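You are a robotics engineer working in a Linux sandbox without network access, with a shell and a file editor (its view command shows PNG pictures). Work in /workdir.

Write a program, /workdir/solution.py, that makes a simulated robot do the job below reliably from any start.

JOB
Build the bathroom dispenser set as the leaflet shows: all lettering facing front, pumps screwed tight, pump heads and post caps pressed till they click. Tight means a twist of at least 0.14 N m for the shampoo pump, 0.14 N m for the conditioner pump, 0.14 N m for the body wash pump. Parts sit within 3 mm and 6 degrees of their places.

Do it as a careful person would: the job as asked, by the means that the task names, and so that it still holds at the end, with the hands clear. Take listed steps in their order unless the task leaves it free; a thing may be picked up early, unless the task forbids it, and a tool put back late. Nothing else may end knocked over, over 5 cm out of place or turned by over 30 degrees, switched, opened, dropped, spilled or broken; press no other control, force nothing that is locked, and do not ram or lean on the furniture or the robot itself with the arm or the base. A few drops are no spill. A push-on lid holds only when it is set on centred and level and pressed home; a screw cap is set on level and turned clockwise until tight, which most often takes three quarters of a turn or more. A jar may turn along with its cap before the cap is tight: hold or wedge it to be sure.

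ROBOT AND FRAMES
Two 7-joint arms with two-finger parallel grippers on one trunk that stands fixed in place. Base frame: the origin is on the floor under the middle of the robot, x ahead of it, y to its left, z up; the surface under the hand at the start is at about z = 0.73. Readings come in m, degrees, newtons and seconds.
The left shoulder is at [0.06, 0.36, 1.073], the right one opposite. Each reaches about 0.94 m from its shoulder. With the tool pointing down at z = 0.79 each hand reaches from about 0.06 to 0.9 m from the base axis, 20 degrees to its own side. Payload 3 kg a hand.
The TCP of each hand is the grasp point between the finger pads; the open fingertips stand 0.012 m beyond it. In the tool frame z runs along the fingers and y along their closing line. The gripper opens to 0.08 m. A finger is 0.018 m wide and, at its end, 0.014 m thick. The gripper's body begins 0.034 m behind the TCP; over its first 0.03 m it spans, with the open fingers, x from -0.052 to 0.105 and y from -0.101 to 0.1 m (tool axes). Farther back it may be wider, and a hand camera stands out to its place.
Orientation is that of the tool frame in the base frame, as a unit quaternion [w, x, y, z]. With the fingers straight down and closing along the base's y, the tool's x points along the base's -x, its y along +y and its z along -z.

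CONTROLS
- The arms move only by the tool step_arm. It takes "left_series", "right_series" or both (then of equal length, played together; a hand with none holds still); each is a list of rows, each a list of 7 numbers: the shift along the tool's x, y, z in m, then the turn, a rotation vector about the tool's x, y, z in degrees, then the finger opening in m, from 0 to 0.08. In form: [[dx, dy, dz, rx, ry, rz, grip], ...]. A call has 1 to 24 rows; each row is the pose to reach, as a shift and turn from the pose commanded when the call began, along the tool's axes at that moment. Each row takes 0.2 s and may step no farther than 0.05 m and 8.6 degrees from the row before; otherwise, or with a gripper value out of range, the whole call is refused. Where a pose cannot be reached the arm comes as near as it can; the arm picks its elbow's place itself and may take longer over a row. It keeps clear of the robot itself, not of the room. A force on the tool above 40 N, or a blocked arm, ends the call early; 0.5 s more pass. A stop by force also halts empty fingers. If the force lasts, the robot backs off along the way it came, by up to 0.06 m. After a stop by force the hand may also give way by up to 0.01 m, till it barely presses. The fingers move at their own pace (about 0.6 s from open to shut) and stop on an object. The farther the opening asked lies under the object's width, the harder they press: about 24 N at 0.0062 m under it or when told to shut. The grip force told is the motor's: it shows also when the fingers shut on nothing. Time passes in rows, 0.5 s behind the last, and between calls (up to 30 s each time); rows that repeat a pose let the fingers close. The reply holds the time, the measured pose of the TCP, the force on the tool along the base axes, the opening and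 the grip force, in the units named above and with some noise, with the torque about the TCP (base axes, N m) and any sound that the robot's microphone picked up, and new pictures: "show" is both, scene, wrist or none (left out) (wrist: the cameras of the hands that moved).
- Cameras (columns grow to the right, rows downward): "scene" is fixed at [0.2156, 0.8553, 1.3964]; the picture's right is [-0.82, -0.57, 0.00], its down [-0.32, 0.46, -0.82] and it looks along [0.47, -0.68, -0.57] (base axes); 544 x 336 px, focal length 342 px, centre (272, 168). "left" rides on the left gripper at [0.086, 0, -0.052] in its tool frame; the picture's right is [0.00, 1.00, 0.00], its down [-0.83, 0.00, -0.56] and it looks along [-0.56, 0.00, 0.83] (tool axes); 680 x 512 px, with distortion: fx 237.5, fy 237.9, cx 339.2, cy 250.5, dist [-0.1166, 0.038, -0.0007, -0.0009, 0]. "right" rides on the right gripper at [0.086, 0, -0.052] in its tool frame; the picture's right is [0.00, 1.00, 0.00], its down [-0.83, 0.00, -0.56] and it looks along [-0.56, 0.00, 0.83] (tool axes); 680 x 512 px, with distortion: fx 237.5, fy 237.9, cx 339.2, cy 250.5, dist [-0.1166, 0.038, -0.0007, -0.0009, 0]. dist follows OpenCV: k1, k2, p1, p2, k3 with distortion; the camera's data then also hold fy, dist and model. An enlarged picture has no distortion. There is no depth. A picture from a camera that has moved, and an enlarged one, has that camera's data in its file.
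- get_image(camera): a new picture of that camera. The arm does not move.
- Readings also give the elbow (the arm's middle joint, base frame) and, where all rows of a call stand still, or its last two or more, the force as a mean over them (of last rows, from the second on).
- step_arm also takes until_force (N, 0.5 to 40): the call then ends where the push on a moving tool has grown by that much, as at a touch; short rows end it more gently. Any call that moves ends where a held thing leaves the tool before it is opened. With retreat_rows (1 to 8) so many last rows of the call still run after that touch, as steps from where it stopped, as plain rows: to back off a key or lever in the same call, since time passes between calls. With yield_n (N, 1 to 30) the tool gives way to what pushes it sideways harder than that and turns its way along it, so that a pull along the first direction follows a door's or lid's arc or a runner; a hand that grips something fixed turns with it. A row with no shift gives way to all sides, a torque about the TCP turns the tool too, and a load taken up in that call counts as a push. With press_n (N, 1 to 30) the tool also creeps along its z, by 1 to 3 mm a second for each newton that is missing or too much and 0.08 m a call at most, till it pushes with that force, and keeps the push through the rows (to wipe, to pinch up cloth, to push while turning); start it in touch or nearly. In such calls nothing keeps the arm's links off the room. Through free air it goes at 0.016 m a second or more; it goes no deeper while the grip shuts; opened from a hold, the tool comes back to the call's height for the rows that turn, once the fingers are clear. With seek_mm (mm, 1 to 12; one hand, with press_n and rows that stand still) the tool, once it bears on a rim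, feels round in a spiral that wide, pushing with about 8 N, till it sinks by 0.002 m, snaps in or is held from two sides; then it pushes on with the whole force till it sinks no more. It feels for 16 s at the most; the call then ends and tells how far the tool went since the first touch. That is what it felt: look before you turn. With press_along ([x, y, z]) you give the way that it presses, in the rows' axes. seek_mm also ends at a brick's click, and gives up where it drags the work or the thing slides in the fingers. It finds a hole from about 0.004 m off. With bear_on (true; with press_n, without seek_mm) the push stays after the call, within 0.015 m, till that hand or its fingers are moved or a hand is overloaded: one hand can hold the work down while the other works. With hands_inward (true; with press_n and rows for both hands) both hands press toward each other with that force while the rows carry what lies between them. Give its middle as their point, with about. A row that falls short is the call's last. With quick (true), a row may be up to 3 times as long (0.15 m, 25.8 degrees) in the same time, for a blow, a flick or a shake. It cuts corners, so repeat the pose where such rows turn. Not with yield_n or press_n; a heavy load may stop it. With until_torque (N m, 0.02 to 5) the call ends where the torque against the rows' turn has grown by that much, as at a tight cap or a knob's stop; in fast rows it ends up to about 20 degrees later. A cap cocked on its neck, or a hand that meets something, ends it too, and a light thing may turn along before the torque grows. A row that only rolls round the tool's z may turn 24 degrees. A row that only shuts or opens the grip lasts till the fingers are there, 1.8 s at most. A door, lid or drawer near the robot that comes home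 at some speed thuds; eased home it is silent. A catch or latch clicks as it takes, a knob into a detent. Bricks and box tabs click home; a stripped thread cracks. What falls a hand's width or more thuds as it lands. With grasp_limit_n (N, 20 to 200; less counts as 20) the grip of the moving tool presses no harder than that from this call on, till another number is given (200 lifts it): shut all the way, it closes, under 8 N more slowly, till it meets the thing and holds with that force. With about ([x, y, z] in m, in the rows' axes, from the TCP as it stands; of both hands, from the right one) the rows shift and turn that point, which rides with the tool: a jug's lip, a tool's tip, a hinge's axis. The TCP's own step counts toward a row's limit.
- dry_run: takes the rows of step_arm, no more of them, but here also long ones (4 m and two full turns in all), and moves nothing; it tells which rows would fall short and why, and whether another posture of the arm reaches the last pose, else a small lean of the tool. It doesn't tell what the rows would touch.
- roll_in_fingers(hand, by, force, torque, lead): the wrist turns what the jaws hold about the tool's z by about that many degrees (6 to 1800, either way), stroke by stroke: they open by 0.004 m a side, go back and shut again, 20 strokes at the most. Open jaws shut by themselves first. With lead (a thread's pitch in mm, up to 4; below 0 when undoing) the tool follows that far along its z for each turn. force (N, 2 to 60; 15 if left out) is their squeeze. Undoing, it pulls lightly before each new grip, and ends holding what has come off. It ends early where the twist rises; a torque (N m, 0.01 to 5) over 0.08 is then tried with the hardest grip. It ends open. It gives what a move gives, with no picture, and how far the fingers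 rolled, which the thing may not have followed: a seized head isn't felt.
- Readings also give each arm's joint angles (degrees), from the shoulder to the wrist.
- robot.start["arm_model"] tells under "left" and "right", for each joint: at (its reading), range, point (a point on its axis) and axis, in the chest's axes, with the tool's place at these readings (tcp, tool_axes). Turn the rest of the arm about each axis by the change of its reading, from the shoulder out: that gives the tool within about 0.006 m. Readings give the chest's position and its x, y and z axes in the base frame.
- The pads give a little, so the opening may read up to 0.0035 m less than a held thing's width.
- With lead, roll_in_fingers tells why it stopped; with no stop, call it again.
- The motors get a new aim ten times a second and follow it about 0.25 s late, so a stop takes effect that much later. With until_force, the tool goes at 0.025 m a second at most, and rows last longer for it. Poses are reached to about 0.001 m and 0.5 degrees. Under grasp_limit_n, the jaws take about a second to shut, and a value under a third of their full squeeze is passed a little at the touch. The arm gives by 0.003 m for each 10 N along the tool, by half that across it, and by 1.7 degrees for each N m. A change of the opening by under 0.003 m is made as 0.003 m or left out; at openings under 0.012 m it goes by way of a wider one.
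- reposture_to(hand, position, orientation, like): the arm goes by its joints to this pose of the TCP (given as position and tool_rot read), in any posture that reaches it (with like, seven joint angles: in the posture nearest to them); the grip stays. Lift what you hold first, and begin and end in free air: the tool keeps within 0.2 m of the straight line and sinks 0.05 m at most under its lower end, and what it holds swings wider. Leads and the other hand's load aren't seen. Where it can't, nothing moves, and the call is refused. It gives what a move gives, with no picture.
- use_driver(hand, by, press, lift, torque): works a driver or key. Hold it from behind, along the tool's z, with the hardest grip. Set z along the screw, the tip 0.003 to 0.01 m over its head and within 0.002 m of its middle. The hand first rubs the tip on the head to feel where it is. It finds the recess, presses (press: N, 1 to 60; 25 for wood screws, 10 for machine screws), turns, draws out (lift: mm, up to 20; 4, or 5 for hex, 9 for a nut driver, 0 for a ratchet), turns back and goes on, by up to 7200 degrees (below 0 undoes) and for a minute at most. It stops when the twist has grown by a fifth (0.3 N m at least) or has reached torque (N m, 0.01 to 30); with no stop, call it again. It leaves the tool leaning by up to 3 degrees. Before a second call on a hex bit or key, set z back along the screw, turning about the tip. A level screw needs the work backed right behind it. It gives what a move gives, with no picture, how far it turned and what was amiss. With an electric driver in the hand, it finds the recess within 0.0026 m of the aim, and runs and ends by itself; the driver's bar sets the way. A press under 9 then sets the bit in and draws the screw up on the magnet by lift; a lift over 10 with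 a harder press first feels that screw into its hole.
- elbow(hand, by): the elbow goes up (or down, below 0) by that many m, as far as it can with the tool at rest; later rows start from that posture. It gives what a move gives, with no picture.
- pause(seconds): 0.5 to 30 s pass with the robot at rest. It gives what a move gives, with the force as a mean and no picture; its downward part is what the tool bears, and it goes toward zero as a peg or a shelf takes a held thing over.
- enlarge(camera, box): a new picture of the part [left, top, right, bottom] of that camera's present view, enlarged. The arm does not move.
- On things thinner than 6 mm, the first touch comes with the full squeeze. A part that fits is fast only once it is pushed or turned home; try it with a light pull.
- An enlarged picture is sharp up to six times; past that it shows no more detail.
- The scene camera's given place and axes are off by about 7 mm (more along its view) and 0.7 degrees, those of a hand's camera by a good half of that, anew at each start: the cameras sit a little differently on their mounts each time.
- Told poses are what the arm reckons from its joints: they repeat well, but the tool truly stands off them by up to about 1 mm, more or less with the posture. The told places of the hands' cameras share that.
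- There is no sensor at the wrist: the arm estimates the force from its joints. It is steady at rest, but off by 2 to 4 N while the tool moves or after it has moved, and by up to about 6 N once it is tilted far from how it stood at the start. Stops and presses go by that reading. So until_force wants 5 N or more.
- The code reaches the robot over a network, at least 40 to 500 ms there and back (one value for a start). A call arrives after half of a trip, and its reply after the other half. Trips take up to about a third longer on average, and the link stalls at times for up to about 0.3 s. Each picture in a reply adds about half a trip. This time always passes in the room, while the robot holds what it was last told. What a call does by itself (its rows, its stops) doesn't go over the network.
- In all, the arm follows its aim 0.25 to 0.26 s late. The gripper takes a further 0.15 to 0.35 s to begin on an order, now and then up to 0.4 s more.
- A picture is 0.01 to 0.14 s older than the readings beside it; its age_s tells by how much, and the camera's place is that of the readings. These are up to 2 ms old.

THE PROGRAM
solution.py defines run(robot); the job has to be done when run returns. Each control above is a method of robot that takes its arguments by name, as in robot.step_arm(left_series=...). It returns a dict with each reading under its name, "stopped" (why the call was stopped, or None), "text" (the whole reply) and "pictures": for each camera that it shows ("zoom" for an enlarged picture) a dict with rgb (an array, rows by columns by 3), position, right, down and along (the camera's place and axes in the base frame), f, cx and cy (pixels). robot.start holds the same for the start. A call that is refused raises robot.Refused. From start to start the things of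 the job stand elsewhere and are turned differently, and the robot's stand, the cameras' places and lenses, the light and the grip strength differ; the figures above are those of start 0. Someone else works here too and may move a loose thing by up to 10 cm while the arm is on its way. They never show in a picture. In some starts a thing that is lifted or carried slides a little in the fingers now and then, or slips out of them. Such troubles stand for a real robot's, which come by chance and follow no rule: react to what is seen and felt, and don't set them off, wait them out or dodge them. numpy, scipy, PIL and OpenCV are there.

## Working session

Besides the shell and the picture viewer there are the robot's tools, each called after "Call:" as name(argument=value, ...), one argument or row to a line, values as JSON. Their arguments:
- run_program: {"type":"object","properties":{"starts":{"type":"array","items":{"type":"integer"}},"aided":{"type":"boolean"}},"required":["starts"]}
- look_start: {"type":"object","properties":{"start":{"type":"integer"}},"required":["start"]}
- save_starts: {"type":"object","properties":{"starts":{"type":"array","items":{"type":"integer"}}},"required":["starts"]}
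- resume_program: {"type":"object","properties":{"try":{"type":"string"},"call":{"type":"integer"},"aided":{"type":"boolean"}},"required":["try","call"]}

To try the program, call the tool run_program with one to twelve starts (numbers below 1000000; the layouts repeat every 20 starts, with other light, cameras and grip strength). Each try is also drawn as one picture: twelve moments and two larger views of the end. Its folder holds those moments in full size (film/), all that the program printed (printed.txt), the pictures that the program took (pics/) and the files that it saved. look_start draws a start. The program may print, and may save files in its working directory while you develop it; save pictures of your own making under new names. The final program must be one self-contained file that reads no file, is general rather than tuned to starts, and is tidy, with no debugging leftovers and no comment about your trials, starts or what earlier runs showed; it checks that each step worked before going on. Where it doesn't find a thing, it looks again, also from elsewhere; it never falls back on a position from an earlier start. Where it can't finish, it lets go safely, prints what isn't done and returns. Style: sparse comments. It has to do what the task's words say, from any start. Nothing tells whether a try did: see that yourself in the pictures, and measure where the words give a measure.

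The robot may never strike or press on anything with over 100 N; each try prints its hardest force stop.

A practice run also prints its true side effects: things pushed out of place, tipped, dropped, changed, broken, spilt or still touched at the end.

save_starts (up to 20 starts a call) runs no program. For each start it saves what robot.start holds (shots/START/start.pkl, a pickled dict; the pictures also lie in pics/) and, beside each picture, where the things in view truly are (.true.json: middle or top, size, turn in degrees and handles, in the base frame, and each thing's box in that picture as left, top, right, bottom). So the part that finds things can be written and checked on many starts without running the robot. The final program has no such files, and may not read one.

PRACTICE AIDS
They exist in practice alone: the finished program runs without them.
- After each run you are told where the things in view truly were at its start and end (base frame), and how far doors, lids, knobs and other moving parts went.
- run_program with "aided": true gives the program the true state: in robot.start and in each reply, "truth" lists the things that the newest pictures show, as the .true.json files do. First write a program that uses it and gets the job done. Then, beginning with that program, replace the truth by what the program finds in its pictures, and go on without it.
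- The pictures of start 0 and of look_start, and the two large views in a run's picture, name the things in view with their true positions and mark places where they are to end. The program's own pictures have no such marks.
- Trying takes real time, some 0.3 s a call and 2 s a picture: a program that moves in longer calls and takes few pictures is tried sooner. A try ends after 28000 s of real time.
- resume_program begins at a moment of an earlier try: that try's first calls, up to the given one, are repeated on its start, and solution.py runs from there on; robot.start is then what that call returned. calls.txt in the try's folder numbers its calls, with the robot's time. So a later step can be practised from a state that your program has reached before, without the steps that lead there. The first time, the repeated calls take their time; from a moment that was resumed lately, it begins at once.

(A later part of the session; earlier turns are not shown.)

```bash
cd /workdir; ls runs | tail -5; ls dev; wc -l dev/p*.py; cut -c1-200 runs/015_start19/printed.txt | tail -150
```

```text
011_start9
012_start15
013_start0
014_start19
015_start19
CAL.pkl
L0.pkl
LEAF.pkl
_r.py
b.sh
build.sh
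dv.py
hook.py
lay.py
m.py
old
p0_head.py
p1_fit.py
p2_parts.py
p3_arm.py
p4_scene.py
p5_bench.py
p6_plan.py
p7_job.py
sh.py
t1.py
t10.py
t11.py
t12.py
t13.py
t14.py
t14f.py
t15.py
t16.py
t17.py
t18.py
t19.py
t2.py
t20.py
t21.py
t22.py
t23.py
t24.py
t25.py
t26.py
t27.py
t28.py
t29.py
t3.py
t4.py
t5.py
t6.py
t7.py
t8.py
x1.py
x10.py
x2.py
x3.py
x4.py
x5.py
x6.py
x7.py
x8.py
x9.py
x_base.py
   82 dev/p0_head.py
  295 dev/p1_fit.py
   74 dev/p2_parts.py
  238 dev/p3_arm.py
  250 dev/p4_scene.py
  239 dev/p5_bench.py
  159 dev/p6_plan.py
  129 dev/p7_job.py
 1466 total
right_torque: [-0.22, -0.21, -0.05]
right_gripper_width: 0.0305
right_gripper_force: 17.7
right_joint angles: [52.1, 44.9, -17.4, 83.4, 15.8, 54.3, 38.9]
right_elbow: [0.2509, -0.1548, 1.2409]
chest position: [0.0, 0.0001, 1.073]
chest axes: [[1.0, 0.0, 0.0], [0.0, 1.0, 0.0], [0.0, 0.0, 1.0]]
heard: pop
fingers rolled: 120.0
strokes: 3
stopped: it has come off its thread and is still held
  #187 v48 t412 c40 sight shampoo pump (614.7 94.2 850.1 y-82.9 t0.0) 0.302  | err 3.7 -1.8 -7.2 y0.0 truetilt 0
  #187 v48 t412 c40 placed shampoo pump (-63.3 15.6 119.9 y-0.0 t0.0) 0.302 
== state 187 before conditioner pump
  #187 v48 t412 c40 pick conditioner pump (734.8 -235.7 829.8 y-0.5 t0.0) right 0.010 (0.0 0.0 15.0 y180.0 t180.0) -56 
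  #189 v49 t417 c40 sight conditioner pump (735.6 -235.2 829.8 y-0.5 t0.0) 0.867  | err 0.6 -0.2 -0.6 y-0.0 truetilt 0
  #191 v49 t421 c40 slid   0.4 left [-0.6 -0.3  1. ] 
  #192 v49 t423 c40 gripped   30.600 40.300 
  #195 v50 t431 c41 sight conditioner pump (623.2 31.6 962.4 y-2.9 t0.1) 0.841  | err 1.2 -0.4 -0.9 y0.0 truetilt 0
  #195 v50 t431 c41 hold   (0.2 0.1 0.1 y-0.0 t0.1) 
  #196 v51 t431 c41 sight stand (606.9 29.1 730.2 y-82.8 t0.0) 0.255  | err 23.9 -9.9 -0.3 y19.2 truetilt 0
  #197 v52 t431 c41 sight conditioner bottle (622.7 31.2 742.2 y-82.8 t0.0) 0.019  | err 24.7 -3.8 1.0 y19.2 truetilt 0
      #199 step_arm {'until_force': 8} stopped: stopped in row 9 (right hand): the force on the tool changed by as much as was asked; the commanded pose now lies on the row's line, as far along as the
  #199 v52 t436 c41 slid   71.1 left [ 0.2 -1.4 -0.3] 
  #200 v52 t437 c41 on   71.2 over, aim 71.0 [ 0.4 -0.4  0.2] [-0.24 -0.1   0.14] 0.031 
      #201 roll_in_fingers {'hand': 'right', 'by': 720, 'force': 20, 'torque': 0.2, 'lead': 3} stopped: the grip shut on nothing {'heard': 'thud', 'fingers rolled': 90.0, 'strokes': 2}
  #201 v52 t460 c41 rolled   67.9 over, aim 67.9 [-0.4  0.3 -0.3] [-0.15 -0.04 -0.07] 0.000 
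time_s: 460.0
left_position: [0.4803, 0.4501, 1.0898]
left_tool_rot: [0.001, 0.003, 1.0, -0.001]
left_wrist_force: [0.2, -0.9, -1.1]
left_mean force: [0.15, -0.91, -1.15]
left_torque: [0.19, 0.12, 0.21]
left_gripper_width: 0.0486
left_gripper_force: 0.0
left_joint angles: [-6.1, -21.4, -5.6, 138.3, -2.2, 63.0, -10.6]
left_elbow: [0.0203, 0.3639, 1.3969]
right_position: [0.6226, 0.0313, 0.9328]
right_tool_rot: [0.002, -0.688, 0.725, -0.001]
right_wrist_force: [-0.4, 0.3, -0.3]
right_mean force: [-0.35, 0.34, -0.36]
right_torque: [-0.15, -0.04, -0.07]
right_gripper_width: 0.0
right_gripper_force: 31.9
right_joint angles: [31.7, 31.9, 3.6, 94.0, -2.4, 54.0, -50.8]
right_elbow: [0.2587, -0.231, 1.2981]
chest position: [0.0, 0.0001, 1.073]
chest axes: [[1.0, 0.0, 0.0], [0.0, 1.0, 0.0], [0.0, 0.0, 1.0]]
heard: thud
fingers rolled: 90.0
strokes: 2
stopped: the grip shut on nothing
  #204 v53 t464 c41 sight conditioner pump (623.9 31.0 850.2 y-82.8 t0.0) 0.317  | err -133.1 161.0 79.8 y0.0 truetilt 90
  #204 v53 t464 c41 placed conditioner pump (0.3 17.2 120.0 y-0.0 t0.0) 0.317 
== state 204 before body wash pump
  #204 v53 t464 c41 pick body wash pump (724.1 -293.0 829.8 y-0.5 t0.0) right 0.010 (0.0 0.0 15.0 y180.0 t180.0) -51 
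  #207 v54 t470 c42 sight body wash pump (724.8 -292.3 829.7 y-0.5 t0.0) 0.738  | err -0.2 -0.3 -0.6 y-0.0 truetilt 0
  #209 v54 t474 c42 slid   0.5 left [ 0.  -0.6  0.3] 
  #210 v54 t476 c42 gripped   30.600 40.900 
  #213 v55 t484 c42 sight body wash pump (631.2 -30.4 962.7 y37.4 t0.2) 0.687  | err 0.2 -0.5 -0.7 y-0.0 truetilt 0
  #213 v55 t484 c42 hold   (0.2 -0.1 0.1 y0.0 t0.2) 
  #214 v56 t484 c42 sight stand (607.1 28.8 730.2 y-82.7 t0.0) 0.141  | err 24.1 -10.2 -0.3 y19.3 truetilt 0
  #215 v57 t484 c42 sight body wash bottle (631.5 -30.9 742.2 y-82.7 t0.0) 0.178  | err 46.5 -5.9 1.1 y18.3 truetilt 0
  #218 v57 t493 c43 slid   0.3 left [ 0.3 -0.4 -1.1] 
  #219 v57 t494 c43 on   0.1 over, aim 0.0 [ 0.3 -0.3 -1.1] [0.07 0.02 0.16] 0.031 
      #220 roll_in_fingers {'hand': 'right', 'by': 720, 'force': 20, 'torque': 0.2, 'lead': 3} stopped: the grip shut on nothing {'fingers rolled': 130.0, 'strokes': 2}
  #220 v57 t517 c43 rolled   -3.9 over, aim -3.9 [ 1.1  0.  -0.7] [-0.07  0.33  0.09] 0.000 
time_s: 516.9
left_position: [0.4804, 0.4501, 1.0898]
left_tool_rot: [0.001, 0.003, 1.0, -0.001]
left_wrist_force: [0.2, -1.0, -2.4]
left_mean force: [0.25, -0.93, -2.28]
left_torque: [0.03, 0.22, 0.1]
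left_gripper_width: 0.0486
left_gripper_force: 0.0
left_joint angles: [-6.1, -21.4, -5.6, 138.3, -2.2, 63.0, -10.6]
left_elbow: [0.0203, 0.3639, 1.3969]
right_position: [0.6329, -0.032, 0.861]
right_tool_rot: [-0.001, -0.691, 0.722, 0.001]
right_wrist_force: [1.1, 0.0, -0.7]
right_mean force: [0.98, -0.06, -0.72]
right_torque: [-0.07, 0.33, 0.09]
right_gripper_width: 0.0
right_gripper_force: 32.1
right_joint angles: [21.4, 34.8, 9.3, 101.6, -7.5, 44.3, -53.0]
right_elbow: [0.285, -0.2571, 1.2859]
chest position: [0.0, 0.0001, 1.073]
chest axes: [[1.0, 0.0, 0.0], [0.0, 1.0, 0.0], [0.0, 0.0, 1.0]]
fingers rolled: 130.0
strokes: 2
stopped: the grip shut on nothing
  #223 v58 t520 c43 sight body wash pump (631.6 -30.9 850.5 y-82.7 t0.0) 0.351  | err -167.4 -69.9 84.2 y-0.0 truetilt 81
  #223 v58 t520 c43 placed body wash pump (62.4 16.6 120.3 y-0.0 t0.0) 0.351 
== state 223 before shampoo pump head
  #223 v58 t520 c43 pick shampoo pump head (626.1 -357.9 729.8 y-136.2 t0.0) right 0.150 (0.0 0.0 17.0 y-62.0 t180.0) -63 
  #226 v59 t528 c43 sight shampoo pump head (626.4 -357.5 729.7 y-136.0 t0.0) 0.681  | err 0.2 0.0 -0.1 y-3.0 truetilt 0
  #228 v59 t532 c43 slid   1.0 left [-0.4 -0.1 -1.2] 
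  #229 v59 t534 c43 gripped   22.900 42.300 
  #233 v60 t545 c44 sight shampoo pump head (615.5 92.4 902.1 y-82.3 t0.2) 0.645  | err 0.7 0.8 -0.7 y-2.3 truetilt 0
  #233 v60 t545 c44 hold   (0.1 0.5 -0.1 y0.3 t0.2) 
  #234 v61 t545 c44 sight stand (606.9 28.8 730.2 y-82.6 t0.0) 0.235  | err 23.9 -6.2 -0.3 y20.4 truetilt 0
  #235 v62 t545 c44 sight shampoo pump (614.2 92.7 850.2 y-82.6 t0.0) 0.466  | err 1.2 0.7 -7.2 y0.0 truetilt 0
      #237 step_arm {'until_force': 8} stopped: stopped in row 3 (right hand): the force on the tool changed by as much as was asked; the commanded pose now lies on the row's line, as far along as the
  #237 v62 t549 c44 slid   11.5 left [-0.7 -0.3  0. ] 
  #238 v62 t550 c44 pressed   11.4 over, aim 9.0 [-1.3 -0.7  2.9] [-0.12  0.1   0.06] 0.023 
  #239 v62 t551 c44 pressed   11.0 over, aim 6.5 [-1.3  0.   5.6] [-0.33  0.12  0.02] 0.023 
  #240 v62 t553 c44 pressed   9.9 over, aim 4.0 [-1.5 -1.   9.7] [-0.37  0.16  0.06] 0.023 
      #241 step_arm {} stopped: None {'heard': 'snap'}
  #241 v62 t554 c44 pressed   5.7 over, aim 1.5 [-1.4 -2.1  5.8] [0.06 0.1  0.  ] 0.023 
  #242 v62 t555 c44 pressed   5.5 over, aim -1.0 [-1.5 -2.8  9.4] [0.14 0.03 0.08] 0.023 
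  #243 v62 t557 c44 pressed   5.5 over, aim -3.5 [-2.4 -2.9 13. ] [0.15 0.07 0.03] 0.023 
  #244 v62 t558 c44 pressed   5.5 over, aim -6.0 [-3.1 -3.4 16.6] [0.08 0.04 0.02] 0.023 
  #245 v62 t559 c44 pressed   5.3 over, aim -8.5 [-3.6 -3.8 21.4] [ 0.12  0.08 -0.03] 0.023 
  #246 v62 t561 c44 eased   5.9 over, aim 5.3 [ 0.4 -0.3 -0.5] [ 0.1   0.16 -0.02] 0.023 
  #249 v63 t564 c44 sight shampoo pump head (614.4 93.3 878.3 y-81.2 t0.0) 0.505  | err 1.7 1.5 -4.5 y-1.2 truetilt 1
  #249 v63 t564 c44 placed shampoo pump head (-63.0 15.8 148.1 y1.3 t0.0) 0.505 
== state 249 before conditioner pump head
  #249 v63 t564 c44 pick conditioner pump head (549.3 -177.5 729.8 y-99.7 t0.0) right 0.000 (0.0 0.0 17.0 y-90.0 t180.0) -75 
      #250 step_arm {} stopped: stopped in row 17 (right hand): the force on the tool passed its limit at 40 N (the readings are from after the stop); the commanded pose is now the measured one {'stop
Traceback (most recent call last):
  File "solution.py", line 1531, in run
    else: Job(robot).build()
          ~~~~~~~~~~~~~~~~^^
  File "solution.py", line 1459, in build
    self.assemble()
    ~~~~~~~~~~~~~^^
  File "solution.py", line 1464, in assemble
    self.install(part)
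    ~~~~~~~~~~~~^^^^^^
  File "solution.py", line 1525, in _install2
    save_state(self,'before '+part.name); return _install(self,part)
                                                 ~~~~~~~~^^^^^^^^^^^
  File "solution.py", line 1418, in install
    way = self.pick(part, self.place_of(part))
  File "solution.py", line 1357, in pick
    self.travel(arm, arm.hover(part.pose @ way.grasp.pose))
    ~~~~~~~~~~~^^^^^^^^^^^^^^^^^^^^^^^^^^^^^^^^^^^^^^^^^^^^
  File "solution.py", line 1018, in travel
    self.move(arm, goal)
    ~~~~~~~~~^^^^^^^^^^^
  File "solution.py", line 1024, in move
    arm.go(*vias)
    ~~~~~~^^^^^^^
  File "solution.py", line 623, in go
    raise Trouble(f'the {self.side} arm was stopped: {stopped}')
<run_path>.Trouble: the right arm was stopped: stopped in row 17 (right hand): the force on the tool passed its limit at 40 N (the readings are from after the stop); the commanded pose is now the meas
```

```bash
cd /workdir; cat dev/p0_head.py dev/p1_fit.py dev/p2_parts.py
```

```text
"""Builds the bathroom dispenser set in the order of its leaflet."""
import collections
import functools
import itertools

import cv2
import numpy as np
from scipy import ndimage
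from scipy.spatial.transform import Rotation

MM = 0.001
EX, EY, EZ = np.eye(3)
ZERO = np.zeros(3)
CUBE = np.array(list(itertools.product((-1, 1), repeat=3)))


class Trouble(Exception):
    """A step did not work; it may be tried again."""


# ---------------------------------------------------------------- frames

def rot(vec):
    return Rotation.from_rotvec(vec).as_matrix()


def rotvec(R):
    return Rotation.from_matrix(R).as_rotvec()


def frame(p=ZERO, R=None):
    T = np.eye(4)
    T[:3, 3] = p
    if R is not None:
        T[:3, :3] = R
    return T


def mm(x=0.0, y=0.0, z=0.0, yaw=0.0, pitch=0.0):
    """Frame from millimetres and degrees."""
    return frame(np.array([x, y, z]) * MM, rot(EZ * np.radians(yaw)) @ rot(EY * np.radians(pitch)))


def inv(T):
    return frame(-T[:3, :3].T @ T[:3, 3], T[:3, :3].T)


def apply(T, P):
    return np.asarray(P) @ T[:3, :3].T + T[:3, 3]


def nudged(T, d):
    """T shifted by d[:3] and turned by d[3:] in its own axes."""
    return T @ frame(d[:3], rot(d[3:6]))


def raised(T, dz):
    return frame(EZ * dz) @ T


def yaw_of(T):
    return np.degrees(np.arctan2(T[1, 0], T[0, 0]))


def tilt_of(T):
    return np.degrees(np.arccos(np.clip(T[2, 2], -1, 1)))


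def wrap(a, period=360.0):
    return (a + period / 2) % period - period / 2


def unit(v):
    return v / (np.linalg.norm(v, axis=-1, keepdims=True) + 1e-12)


def apart(A, B):
    """Distance (m) and angle (degrees) between two frames."""
    return np.linalg.norm(A[:3, 3] - B[:3, 3]), np.degrees(np.linalg.norm(rotvec(A[:3, :3].T @ B[:3, :3])))


DOWN = frame(R=np.diag([-1.0, 1.0, -1.0]))


# ---------------------------------------------------------------- shapes and their fit to pictures

class Shape:
    """Edges and solids of a part; built in millimetres, kept in metres."""

    def __init__(self, step=3.0):
        self.step = step
        self.rows, self.boxes, self.tubes = [], [], []

    def table(self):
        return np.array(self.rows)

    def hulls(self):
        """The corners of each solid."""
        turn = np.linspace(0, 2 * np.pi, 12, endpoint=False)
        rims = [[(x + r * np.cos(a), y + r * np.sin(a), z) for a in turn for z in (z0, z1)]
                for x, y, z0, z1, r in self.tubes]
        return [c + h * CUBE for c, h in self.boxes] + [np.array(rim) for rim in rims]

    def bounds(self):
        P = np.concatenate(self.hulls)
        return (P.max(0) + P.min(0)) / 2, (P.max(0) - P.min(0)) / 2

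    def corners(self, margin=0.0):
        return self.bounds[0] + (self.bounds[1] + margin) * CUBE

    def _add(self, P, T, n1, n2, r, weight):
        for row in zip(P, *(np.broadcast_to(v, P.shape) for v in (T, n1, n2))):
            self.rows.append(np.concatenate([row[0] * MM, *row[1:], [r * MM, weight]]))
        return self

    def line(self, a, b, n1=EZ, n2=EZ, r=0.0, weight=1.0):
        a, b = np.array(a, float), np.array(b, float)
        n = max(2, int(round(np.linalg.norm(b - a) / self.step)))
        s = (np.arange(n)[:, None] + 0.8) / (n + 0.6)
        return self._add(a + s * (b - a), unit(b - a), n1, n2, r, weight)

    def ring(self, x, y, z, radius, up=1, out=0, r=0.0, weight=1.0):
        a = np.linspace(0, 2 * np.pi, max(24, int(6.3 * radius / self.step)), endpoint=False)
        e = np.stack([np.cos(a), np.sin(a), 0 * a], 1)
        P = np.array([x, y, z - up * r]) + e * (radius - r)
        return self._add(P, np.cross(EZ, e), EZ * up, e if out else EZ * up, r, weight)

    def window(self, x, y, z, w, d):
        c = [(x - w / 2, y - d / 2, z), (x + w / 2, y - d / 2, z), (x + w / 2, y + d / 2, z), (x - w / 2, y + d / 2, z)]
        for i in range(4):
            self.line(c[i - 1], c[i])
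        return self

    def box(self, x, y, z0, z1, w, d, r=0.0, foot=0.0, weight=1.0):
        c, h = np.array([x, y, (z0 + z1) / 2]), np.array([w, d, z1 - z0]) / 2
        self.boxes.append((c * MM, (h - 0.3 * r - 0.1) * MM))
        for k, si, sj in itertools.product(range(3), (-1, 1), (-1, 1)):
            n1, n2 = np.eye(3)[k - 1] * si, np.eye(3)[k - 2] * sj
            share = weight * (foot if min(n1[2], n2[2]) < 0 else 1.0)
            if share:
                mid, half = c + (n1 + n2) * (h - r), np.eye(3)[k] * (h - r)
                self.line(mid - half, mid + half, n1, n2, r, share)
        return self

    def tube(self, x, y, z0, z1, radius, r=0.0, top=1.0, foot=0.0, weight=1.0):
        self.tubes.append(np.array([x, y, z0 + 0.3 * r + 0.1, z1 - 0.3 * r - 0.1, radius - 0.3 * r - 0.15]) * MM)
        self.line((x, y, z0 + r), (x, y, z1 - r), ZERO, ZERO, radius, weight)
        for z, up, share in ((z1, 1, top), (z0, -1, foot)):
            if share:
                self.ring(x, y, z, radius, up, 1, r, share * weight)
        return self

    def hides(self, P, eye):
        """Which points lie behind a solid as seen from eye (own frame)."""
        D = eye - P
        D = np.where(np.abs(D) < 1e-9, 1e-9, D)
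        hit = np.zeros(len(P), bool)
        for c, h in self.boxes:
            a, b = (c - h - P) / D, (c + h - P) / D
            hit |= np.maximum(np.minimum(a, b).max(1), 0) < np.minimum(np.maximum(a, b).min(1), 1)
        for x, y, z0, z1, radius in self.tubes:
            Q = P[:, :2] - (x, y)
            dd, qd = (D[:, :2] ** 2).sum(1), (Q * D[:, :2]).sum(1)
            root = np.sqrt(np.maximum(qd ** 2 - dd * ((Q ** 2).sum(1) - radius ** 2), 0))
            a, b = (z0 - P[:, 2]) / D[:, 2], (z1 - P[:, 2]) / D[:, 2]
            near = np.maximum(np.maximum((-qd - root) / dd, np.minimum(a, b)), 0)
            hit |= near < np.minimum(np.minimum((-qd + root) / dd, np.maximum(a, b)), 1)
        return hit

    def distance(self, P):
        """Signed distance of the points (own frame) to the nearest solid."""
        spans = [np.abs(P - c) - h for c, h in self.boxes]
        for x, y, z0, z1, radius in self.tubes:
            spans.append(np.stack([np.hypot(P[:, 0] - x, P[:, 1] - y) - radius,
                                   np.abs(P[:, 2] - (z0 + z1) / 2) - (z1 - z0) / 2], 1))
        return np.min([np.linalg.norm(np.maximum(s, 0), axis=1) + np.minimum(s.max(1), 0) for s in spans], 0)

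    def gap(self, balls, T, most):
        """Least distance to the balls (rows of x, y, z, radius), which T puts into the own frame."""
        P = apply(T, balls[:, :3])
        near = (np.abs(P - self.bounds[0]) - self.bounds[1]).max(1) - balls[:, 3] < most
        return min(most, (self.distance(P[near]) - balls[near, 3]).min()) if near.any() else most

    def outline(self, eye):
        """Points, tangents and weights of the edges that show from eye (own frame)."""
        E = self.table
        P, T, n1, n2, r, w = E[:, :3], E[:, 3:6], E[:, 6:9], E[:, 9:12], E[:, 12:13], E[:, 13]
        ray = unit(eye - P)
        side = unit(np.cross(T, ray))
        steep = np.abs((T * ray).sum(1)) < 0.97
        sharp = (r[:, 0] == 0) & (np.maximum((n1 * ray).sum(1), (n2 * ray).sum(1)) > 0.05)
        keep = [(P, sharp)]
        for s in (side, -side):
            keep.append((P + r * s, (r[:, 0] > 0) & (np.minimum((s * n1).sum(1), (s * n2).sum(1)) > -1e-6)))
        index = np.concatenate([np.nonzero(k & steep)[0] for _, k in keep])
        Q = np.concatenate([q[k & steep] for q, k in keep])
        seen = ~self.hides(Q, eye)
        return Q[seen], T[index][seen], w[index][seen]


class Lens:
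    """A hand camera's told mount, and what the true one differs by."""
    SPREAD = np.array([3e-3] * 3 + [6e-3] * 3)

    def __init__(self, mount):
        self.mount, self.error, self.table = mount, np.zeros(6), np.zeros(3)


def camera_axes(pic):
    u, _, vt = np.linalg.svd(np.array([pic['right'], pic['down'], pic['along']], float).T)
    return u @ vt


class View:
    """An undistorted picture, taken by a hand whose TCP stood at tcp."""

    def __init__(self, pic, lens, tcp, opening):
        self.rgb, self.lens, self.opening = pic['rgb'], lens, opening
        self.f, self.centre = float(pic['f']), np.array([pic['cx'], pic['cy']], float)
        self.tool = frame(tcp, camera_axes(pic) @ lens.mount[:3, :3].T)
        self.told = self.tool @ lens.mount
        self.size = np.array(self.rgb.shape[1::-1])
        self._blurs = {}

    def tone(self, blur=0.8):
        if blur not in self._blurs:
            self._blurs[blur] = cv2.GaussianBlur(self.rgb.astype(np.float32), (0, 0), blur)
        return self._blurs[blur]

    def pose(self, error=None):
        return nudged(self.told, self.lens.error if error is None else error)

    def eye(self):
        return self.pose()[:3, 3]

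    def project(self, P, error=None):
        Q = apply(inv(self.pose(error)), P)
        return self.centre + self.f * Q[..., :2] / np.maximum(Q[..., 2:], 1e-3)

    def scale(self, P):
        """Pixels to the metre at P."""
        return self.f / max(apply(inv(self.pose()), P)[2], 0.02)

    def shows(self, P, margin=3, hand=True):
        uv = self.project(P)
        ok = ((uv > margin) & (uv < self.size - 1 - margin)).all(-1)
        if hand and self.opening is not None:
            back = inv(self.tool)
            ok &= ~hand_screen(round(self.opening, 3)).hides(apply(back, P), apply(back, self.eye()))
        return ok

    def edges(self, shape, T, others=()):
        """The shape's visible edge points: own frame, pixels, pixel normals, weights."""
        eye = self.eye()
        Q, D, w = shape.outline(apply(inv(T), eye))
        P = apply(T, Q)
        ok = self.shows(P)
        for other, O in others:
            ok &= ~other.hides(apply(inv(O), P), apply(inv(O), eye))
        uv = self.project(P[ok])
        along = unit(self.project(apply(T, Q[ok] + 1e-4 * D[ok])) - uv)
        return Q[ok], uv, along[:, ::-1] * (1, -1), w[ok]


def sample(img, uv):
    flat = np.asarray(uv, np.float32).reshape(-1, 2)
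    padded = np.resize(flat, (len(flat) // 1024 + 1, 1024, 2))
    out = cv2.remap(img, padded, None, cv2.INTER_LINEAR, borderMode=cv2.BORDER_REPLICATE)
    return out.reshape((-1,) + img.shape[2:])[:len(flat)].reshape(np.shape(uv)[:-1] + img.shape[2:])


def find_edges(view, uv, normal, reach):
    """Offsets (px) of the likeliest edges along the normals, and the trust in each."""
    n = int(np.ceil(reach)) + 1
    across = uv[:, None] + np.arange(-n - 1, n + 2)[None, :, None] * normal[:, None]
    along = (normal[:, ::-1] * (1, -1))[:, None]
    strip = sum(sample(view.tone(), across + k * along) for k in (-1.5, 0, 1.5)) / 3
    g = np.sqrt((((strip[:, 2:] - strip[:, :-2]) / 2) ** 2).mean(-1))
    d = np.arange(-n + 1, n)
    mid = g[:, 1:-1]
    strength = ((mid >= g[:, :-2]) & (mid > g[:, 2:])) * mid / (strip[:, 2:-2].mean(-1) + 14)
    merit = strength / (strength + 0.06) * np.exp(-0.5 * (d / (0.7 * reach)) ** 2)
    k, i = merit.argmax(1), np.arange(len(uv))
    a, b, c = g[i, k], g[i, k + 1], g[i, k + 2]
    offset = d[k] + np.clip(0.5 * (c - a) / np.maximum(2 * b - a - c, 1e-6), -0.5, 0.5)
    return offset, strength[i, k] ** 2 / (strength[i, k] ** 2 + 0.03 ** 2)


class Sight:
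    """A shape at a pose in some views. spread tells how far each of its six degrees of
    freedom may give (m, rad); others are the (shape, pose) pairs that may hide it."""

    def __init__(self, shape, pose, views, spread, others=(), weight=1.0):
        self.shape, self.pose, self.views, self.others, self.weight = shape, pose, views, others, weight
        self.spread = np.array(spread, float)
        self.share = 0.0


def refine(sights, reach=(3, 2, 1.2, 0.8, 0.6), lens=None):
    """Moves the sights (and the lens, if given) onto the edges within reach (mm) of them.
    Leaves in each sight the share of its outline that was found."""
    spread = np.concatenate([s.spread for s in sights] + [Lens.SPREAD if lens else np.zeros(6)])
    active = np.nonzero(spread)[0]
    x = np.concatenate([np.zeros(6 * len(sights)), lens.error if lens else np.zeros(6)])
    starts = [s.pose for s in sights]
    for span in reach:
        found, totals = [], np.full(len(sights), 8.0)
        for k, sight in enumerate(sights):
            for view in sight.views:
                Q, uv, normal, w = view.edges(sight.shape, sight.pose, sight.others)
                if len(Q):
                    px = max(1.5, span * MM * view.scale(apply(sight.pose, Q.mean(0))))
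                    offset, trust = find_edges(view, uv, normal, px)
                    found.append((k, view, Q, uv + offset[:, None] * normal, normal, w * trust, px))
                    totals[k] += w.sum()
        if not found:
            return

        def misses(x):
            poses = [nudged(T, x[6 * k:6 * k + 6]) for k, T in enumerate(starts)]
            return np.concatenate([((v.project(apply(poses[k], Q), x[-6:] if lens else None) - goal) * n).sum(1)
                                   for k, v, Q, goal, n, _, _ in found])

        owner = np.concatenate([np.full(len(f[2]), f[0]) for f in found])
        trust = np.concatenate([f[5] for f in found])
        width = np.concatenate([np.full(len(f[2]), 0.4 * f[6]) for f in found])
        weight = trust * np.array([s.weight for s in sights])[owner] / (3 * width) ** 2
        e = misses(x)
        J = np.stack([(misses(x + 1e-6 * np.eye(len(x))[i]) - e) / 1e-6 for i in active], 1)
        step = np.zeros(len(active))
        for _ in range(6):
            W = weight / (1 + ((e + J @ step) / width) ** 2) ** 2
            H = J.T @ (J * W[:, None]) + np.diag(spread[active] ** -2)
            step = -np.linalg.solve(H, J.T @ (W * e) + x[active] / spread[active] ** 2)
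        x[active] += step
        near = trust * (np.abs(e + J @ step) < 2 * width)
        for k, sight in enumerate(sights):
            sight.pose = nudged(starts[k], x[6 * k:6 * k + 6])
            sight.share = near[owner == k].sum() / totals[k]
        if lens:
            lens.error = x[-6:].copy()


def fit(shape, pose, views, spread=(1, 1, 0, 0, 0, 1), reach=(3, 2, 1.2, 0.8, 0.6), others=()):
    sight = Sight(shape, pose, views, spread, others)
    refine([sight], reach)
    return sight.pose, sight.share


def search(shape, poses, views, span, step, others=(), keep=1):
    """Best poses among those given, each shifted level by up to span (mm). Returns (score, pose) pairs."""
    ticks = np.arange(-int(span / step), int(span / step) + 1) * step * MM
    shifts = np.array([(x, y, 0) for x in ticks for y in ticks])
    slopes = []
    for view in views:
        blur = round(max(0.8, 0.45 * step * MM * view.scale(poses[0][:3, 3])), 1)
        tone = np.log(view.tone(blur) + 14)
        gx, gy = (cv2.Sobel(tone, -1, *k, ksize=1) * (blur + 0.6) / 2.8 for k in ((1, 0), (0, 1)))
        tensor = np.stack([(gx * gx).mean(2), 2 * (gx * gy).mean(2), (gy * gy).mean(2)], -1)
        slopes.append(tensor / (tensor[..., :1] + tensor[..., 2:] + 0.03 ** 2))
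    ranked = []
    for T in poses:
        score, total = np.zeros(len(shifts)), 1e-9
        for view, slope in zip(views, slopes):
            Q, _, n, w = view.edges(shape, T, others)
            some = slice(None, None, len(Q) // 200 + 1)
            Q, n, w = Q[some], n[some], w[some]
            if len(Q):
                uv = view.project(apply(T, Q)[None] + shifts[:, None])
                cos2 = np.stack([n[:, 0] ** 2 - n[:, 1] ** 2, 2 * n[:, 0] * n[:, 1], n[:, 1] ** 2 - n[:, 0] ** 2], 1)
                score += np.einsum('spk,pk->s', sample(slope, uv), cos2 * w[:, None])
                total += w.sum()
        ranked.append((score.max() / total, frame(shifts[score.argmax()]) @ T))
    return sorted(ranked, key=lambda pair: -pair[0])[:keep]


# ---------------------------------------------------------------- the parts (mm, origin under the middle, front toward -y)

PITCH, POCKET_Y, FLOOR, SLOT_Y, POST_X, POST_TOP, PIN_TOP = 62.0, 16.0, 10.0, -41.0, 106.0, 108.7, 128.0
BOTTLE_SEAT, PUMP_SEAT, HEAD_SEAT = 12.0, 120.0, 147.0


def stand_shape():
    s = Shape(4).box(0, 0, 0, FLOOR, 240, 100, foot=0.3)
    s.box(0, 16.3, FLOOR, 34.6, 182.4, 57.6).box(0, SLOT_Y, FLOOR, 19.3, 180.2, 10.9)
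    for x in (-PITCH, 0, PITCH):
        s.window(x, POCKET_Y, 34.6, 50.4, 50.4).window(x, SLOT_Y, 19.3, 51.9, 5.6)
    for x in (-POST_X, POST_X):
        s.tube(x, POCKET_Y, FLOOR, POST_TOP, 5.9).tube(x, POCKET_Y, POST_TOP, PIN_TOP - 0.6, 3.95, 1.3)
    return s


def bottle_shape(w=48, h=96.0, rv=5.5, rt=5.5, rb=5.5, neck=11.55, top=121.9, bore=8.35):
    s = Shape(2.5).box(0, 0, 0, h - 0.5, w - 1, w - 1, 6, weight=0).tube(0, 0, h + 4, top, neck).ring(0, 0, top, bore)
    for out, along in ((EX, EY), (EY, -EX), (-EX, -EY), (-EY, EX)):
        corner = (out + along) * (w / 2 - rv)
        s.line(corner + 5 * EZ, corner + (h - 6) * EZ, out, along, rv)
        for z, up, r, weight in ((h - rt, EZ, rt, 1.5), (rb, -EZ, rb, 0.6)):
            middle = out * (w / 2 - r) + z * EZ
            s.line(middle - 19 * along, middle + 19 * along, out, up, r, weight)
    return s


def bar_shape(l=240, w=40, t=8, big=13.0, small=4.8):
    s = Shape(3).box(0, 0, 0, t, l, w, foot=0.5)
    for x, radius in ((-POST_X, small), (-PITCH, big), (0, big), (PITCH, big), (POST_X, small)):
        s.ring(x, 0, t, radius)
    return s


def cap_shape(r=9, h=15, top=19, r2=5):
    s = Shape(1).tube(0, 0, 0, h, r, foot=0.6)
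    s.tubes.append(np.array([0, 0, h, top - 0.1, r2]) * MM)
    return s.ring(0, 0, top, r2)


def head_shape(r=12, z0=8.8, z1=20.4, f=2.8, skirt=8.8, l=35.8, w=8.1, s0=12.8, s1=18.1):
    s = Shape(1.2).tube(0, 0, z0, z1, r, f, foot=1).tube(0, 0, 0, z0, skirt, top=0, foot=0.5)
    return s.box(0, -(l + 8) / 2, s0, s1, w, l - 8, 1.0, foot=1)


def pump_shape(r=15.53, h=16, r0=15.86, stem=4.55, top=36.8, r1=3.5, c=1.5, tube=2.7):
    s = Shape(1.5).tube(0, 0, 0, h, r, 0.6).ring(0, 0, 0, r0, -1, 1, weight=0.6)
    s.tube(0, 0, h, top - c, stem, top=0).ring(0, 0, top, r1)
    return s.tube(0, 0, -84, 0, tube, top=0, weight=0.2)


def plate_shape(l=50, t=4, h=28):
    return Shape(1.2).box(0, 0, 0, h, l, t, foot=0.3)


def pump_rack_shape(l=190, w=44, z0=92, z1=100, bw=64, bh=10, wall=10):
    s = Shape(4).box(0, 0, z0, z1, l, w, foot=0.5).box(0, 0, 0, bh, l, bw, foot=0.3)
    return s.box(-(l - wall) / 2, 0, bh, z0, wall, w).box((l - wall) / 2, 0, bh, z0, wall, w)


def plate_rack_shape(l=230, w=34, h=11, slot=5.2):
    s = Shape(4).box(0, 0, 0, h, l, w, foot=0.3)
    return s.line((-l / 2, slot / 2, h), (l / 2, slot / 2, h)).line((-l / 2, -slot / 2, h), (l / 2, -slot / 2, h))


def bar_rest_shape(x=74, t=10, w=50, h=12, spine=12, sh=5):
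    return Shape(2).box(-x, 0, 0, h, t, w).box(x, 0, 0, h, t, w).box(0, 0, 0, sh, 2 * x, spine)


STAND, BOTTLE, BAR, CAP, HEAD = stand_shape(), bottle_shape(), bar_shape(), cap_shape(), head_shape()
PUMP, PLATE, PUMP_RACK, PLATE_RACK, BAR_REST = pump_shape(), plate_shape(), pump_rack_shape(), plate_rack_shape(), bar_rest_shape()
LEAFLET, LEAFLET_LEAN = Shape(100).box(0, 30, 0, 314, 421, 60), frame(R=rot(-EX * np.radians(29)))
```

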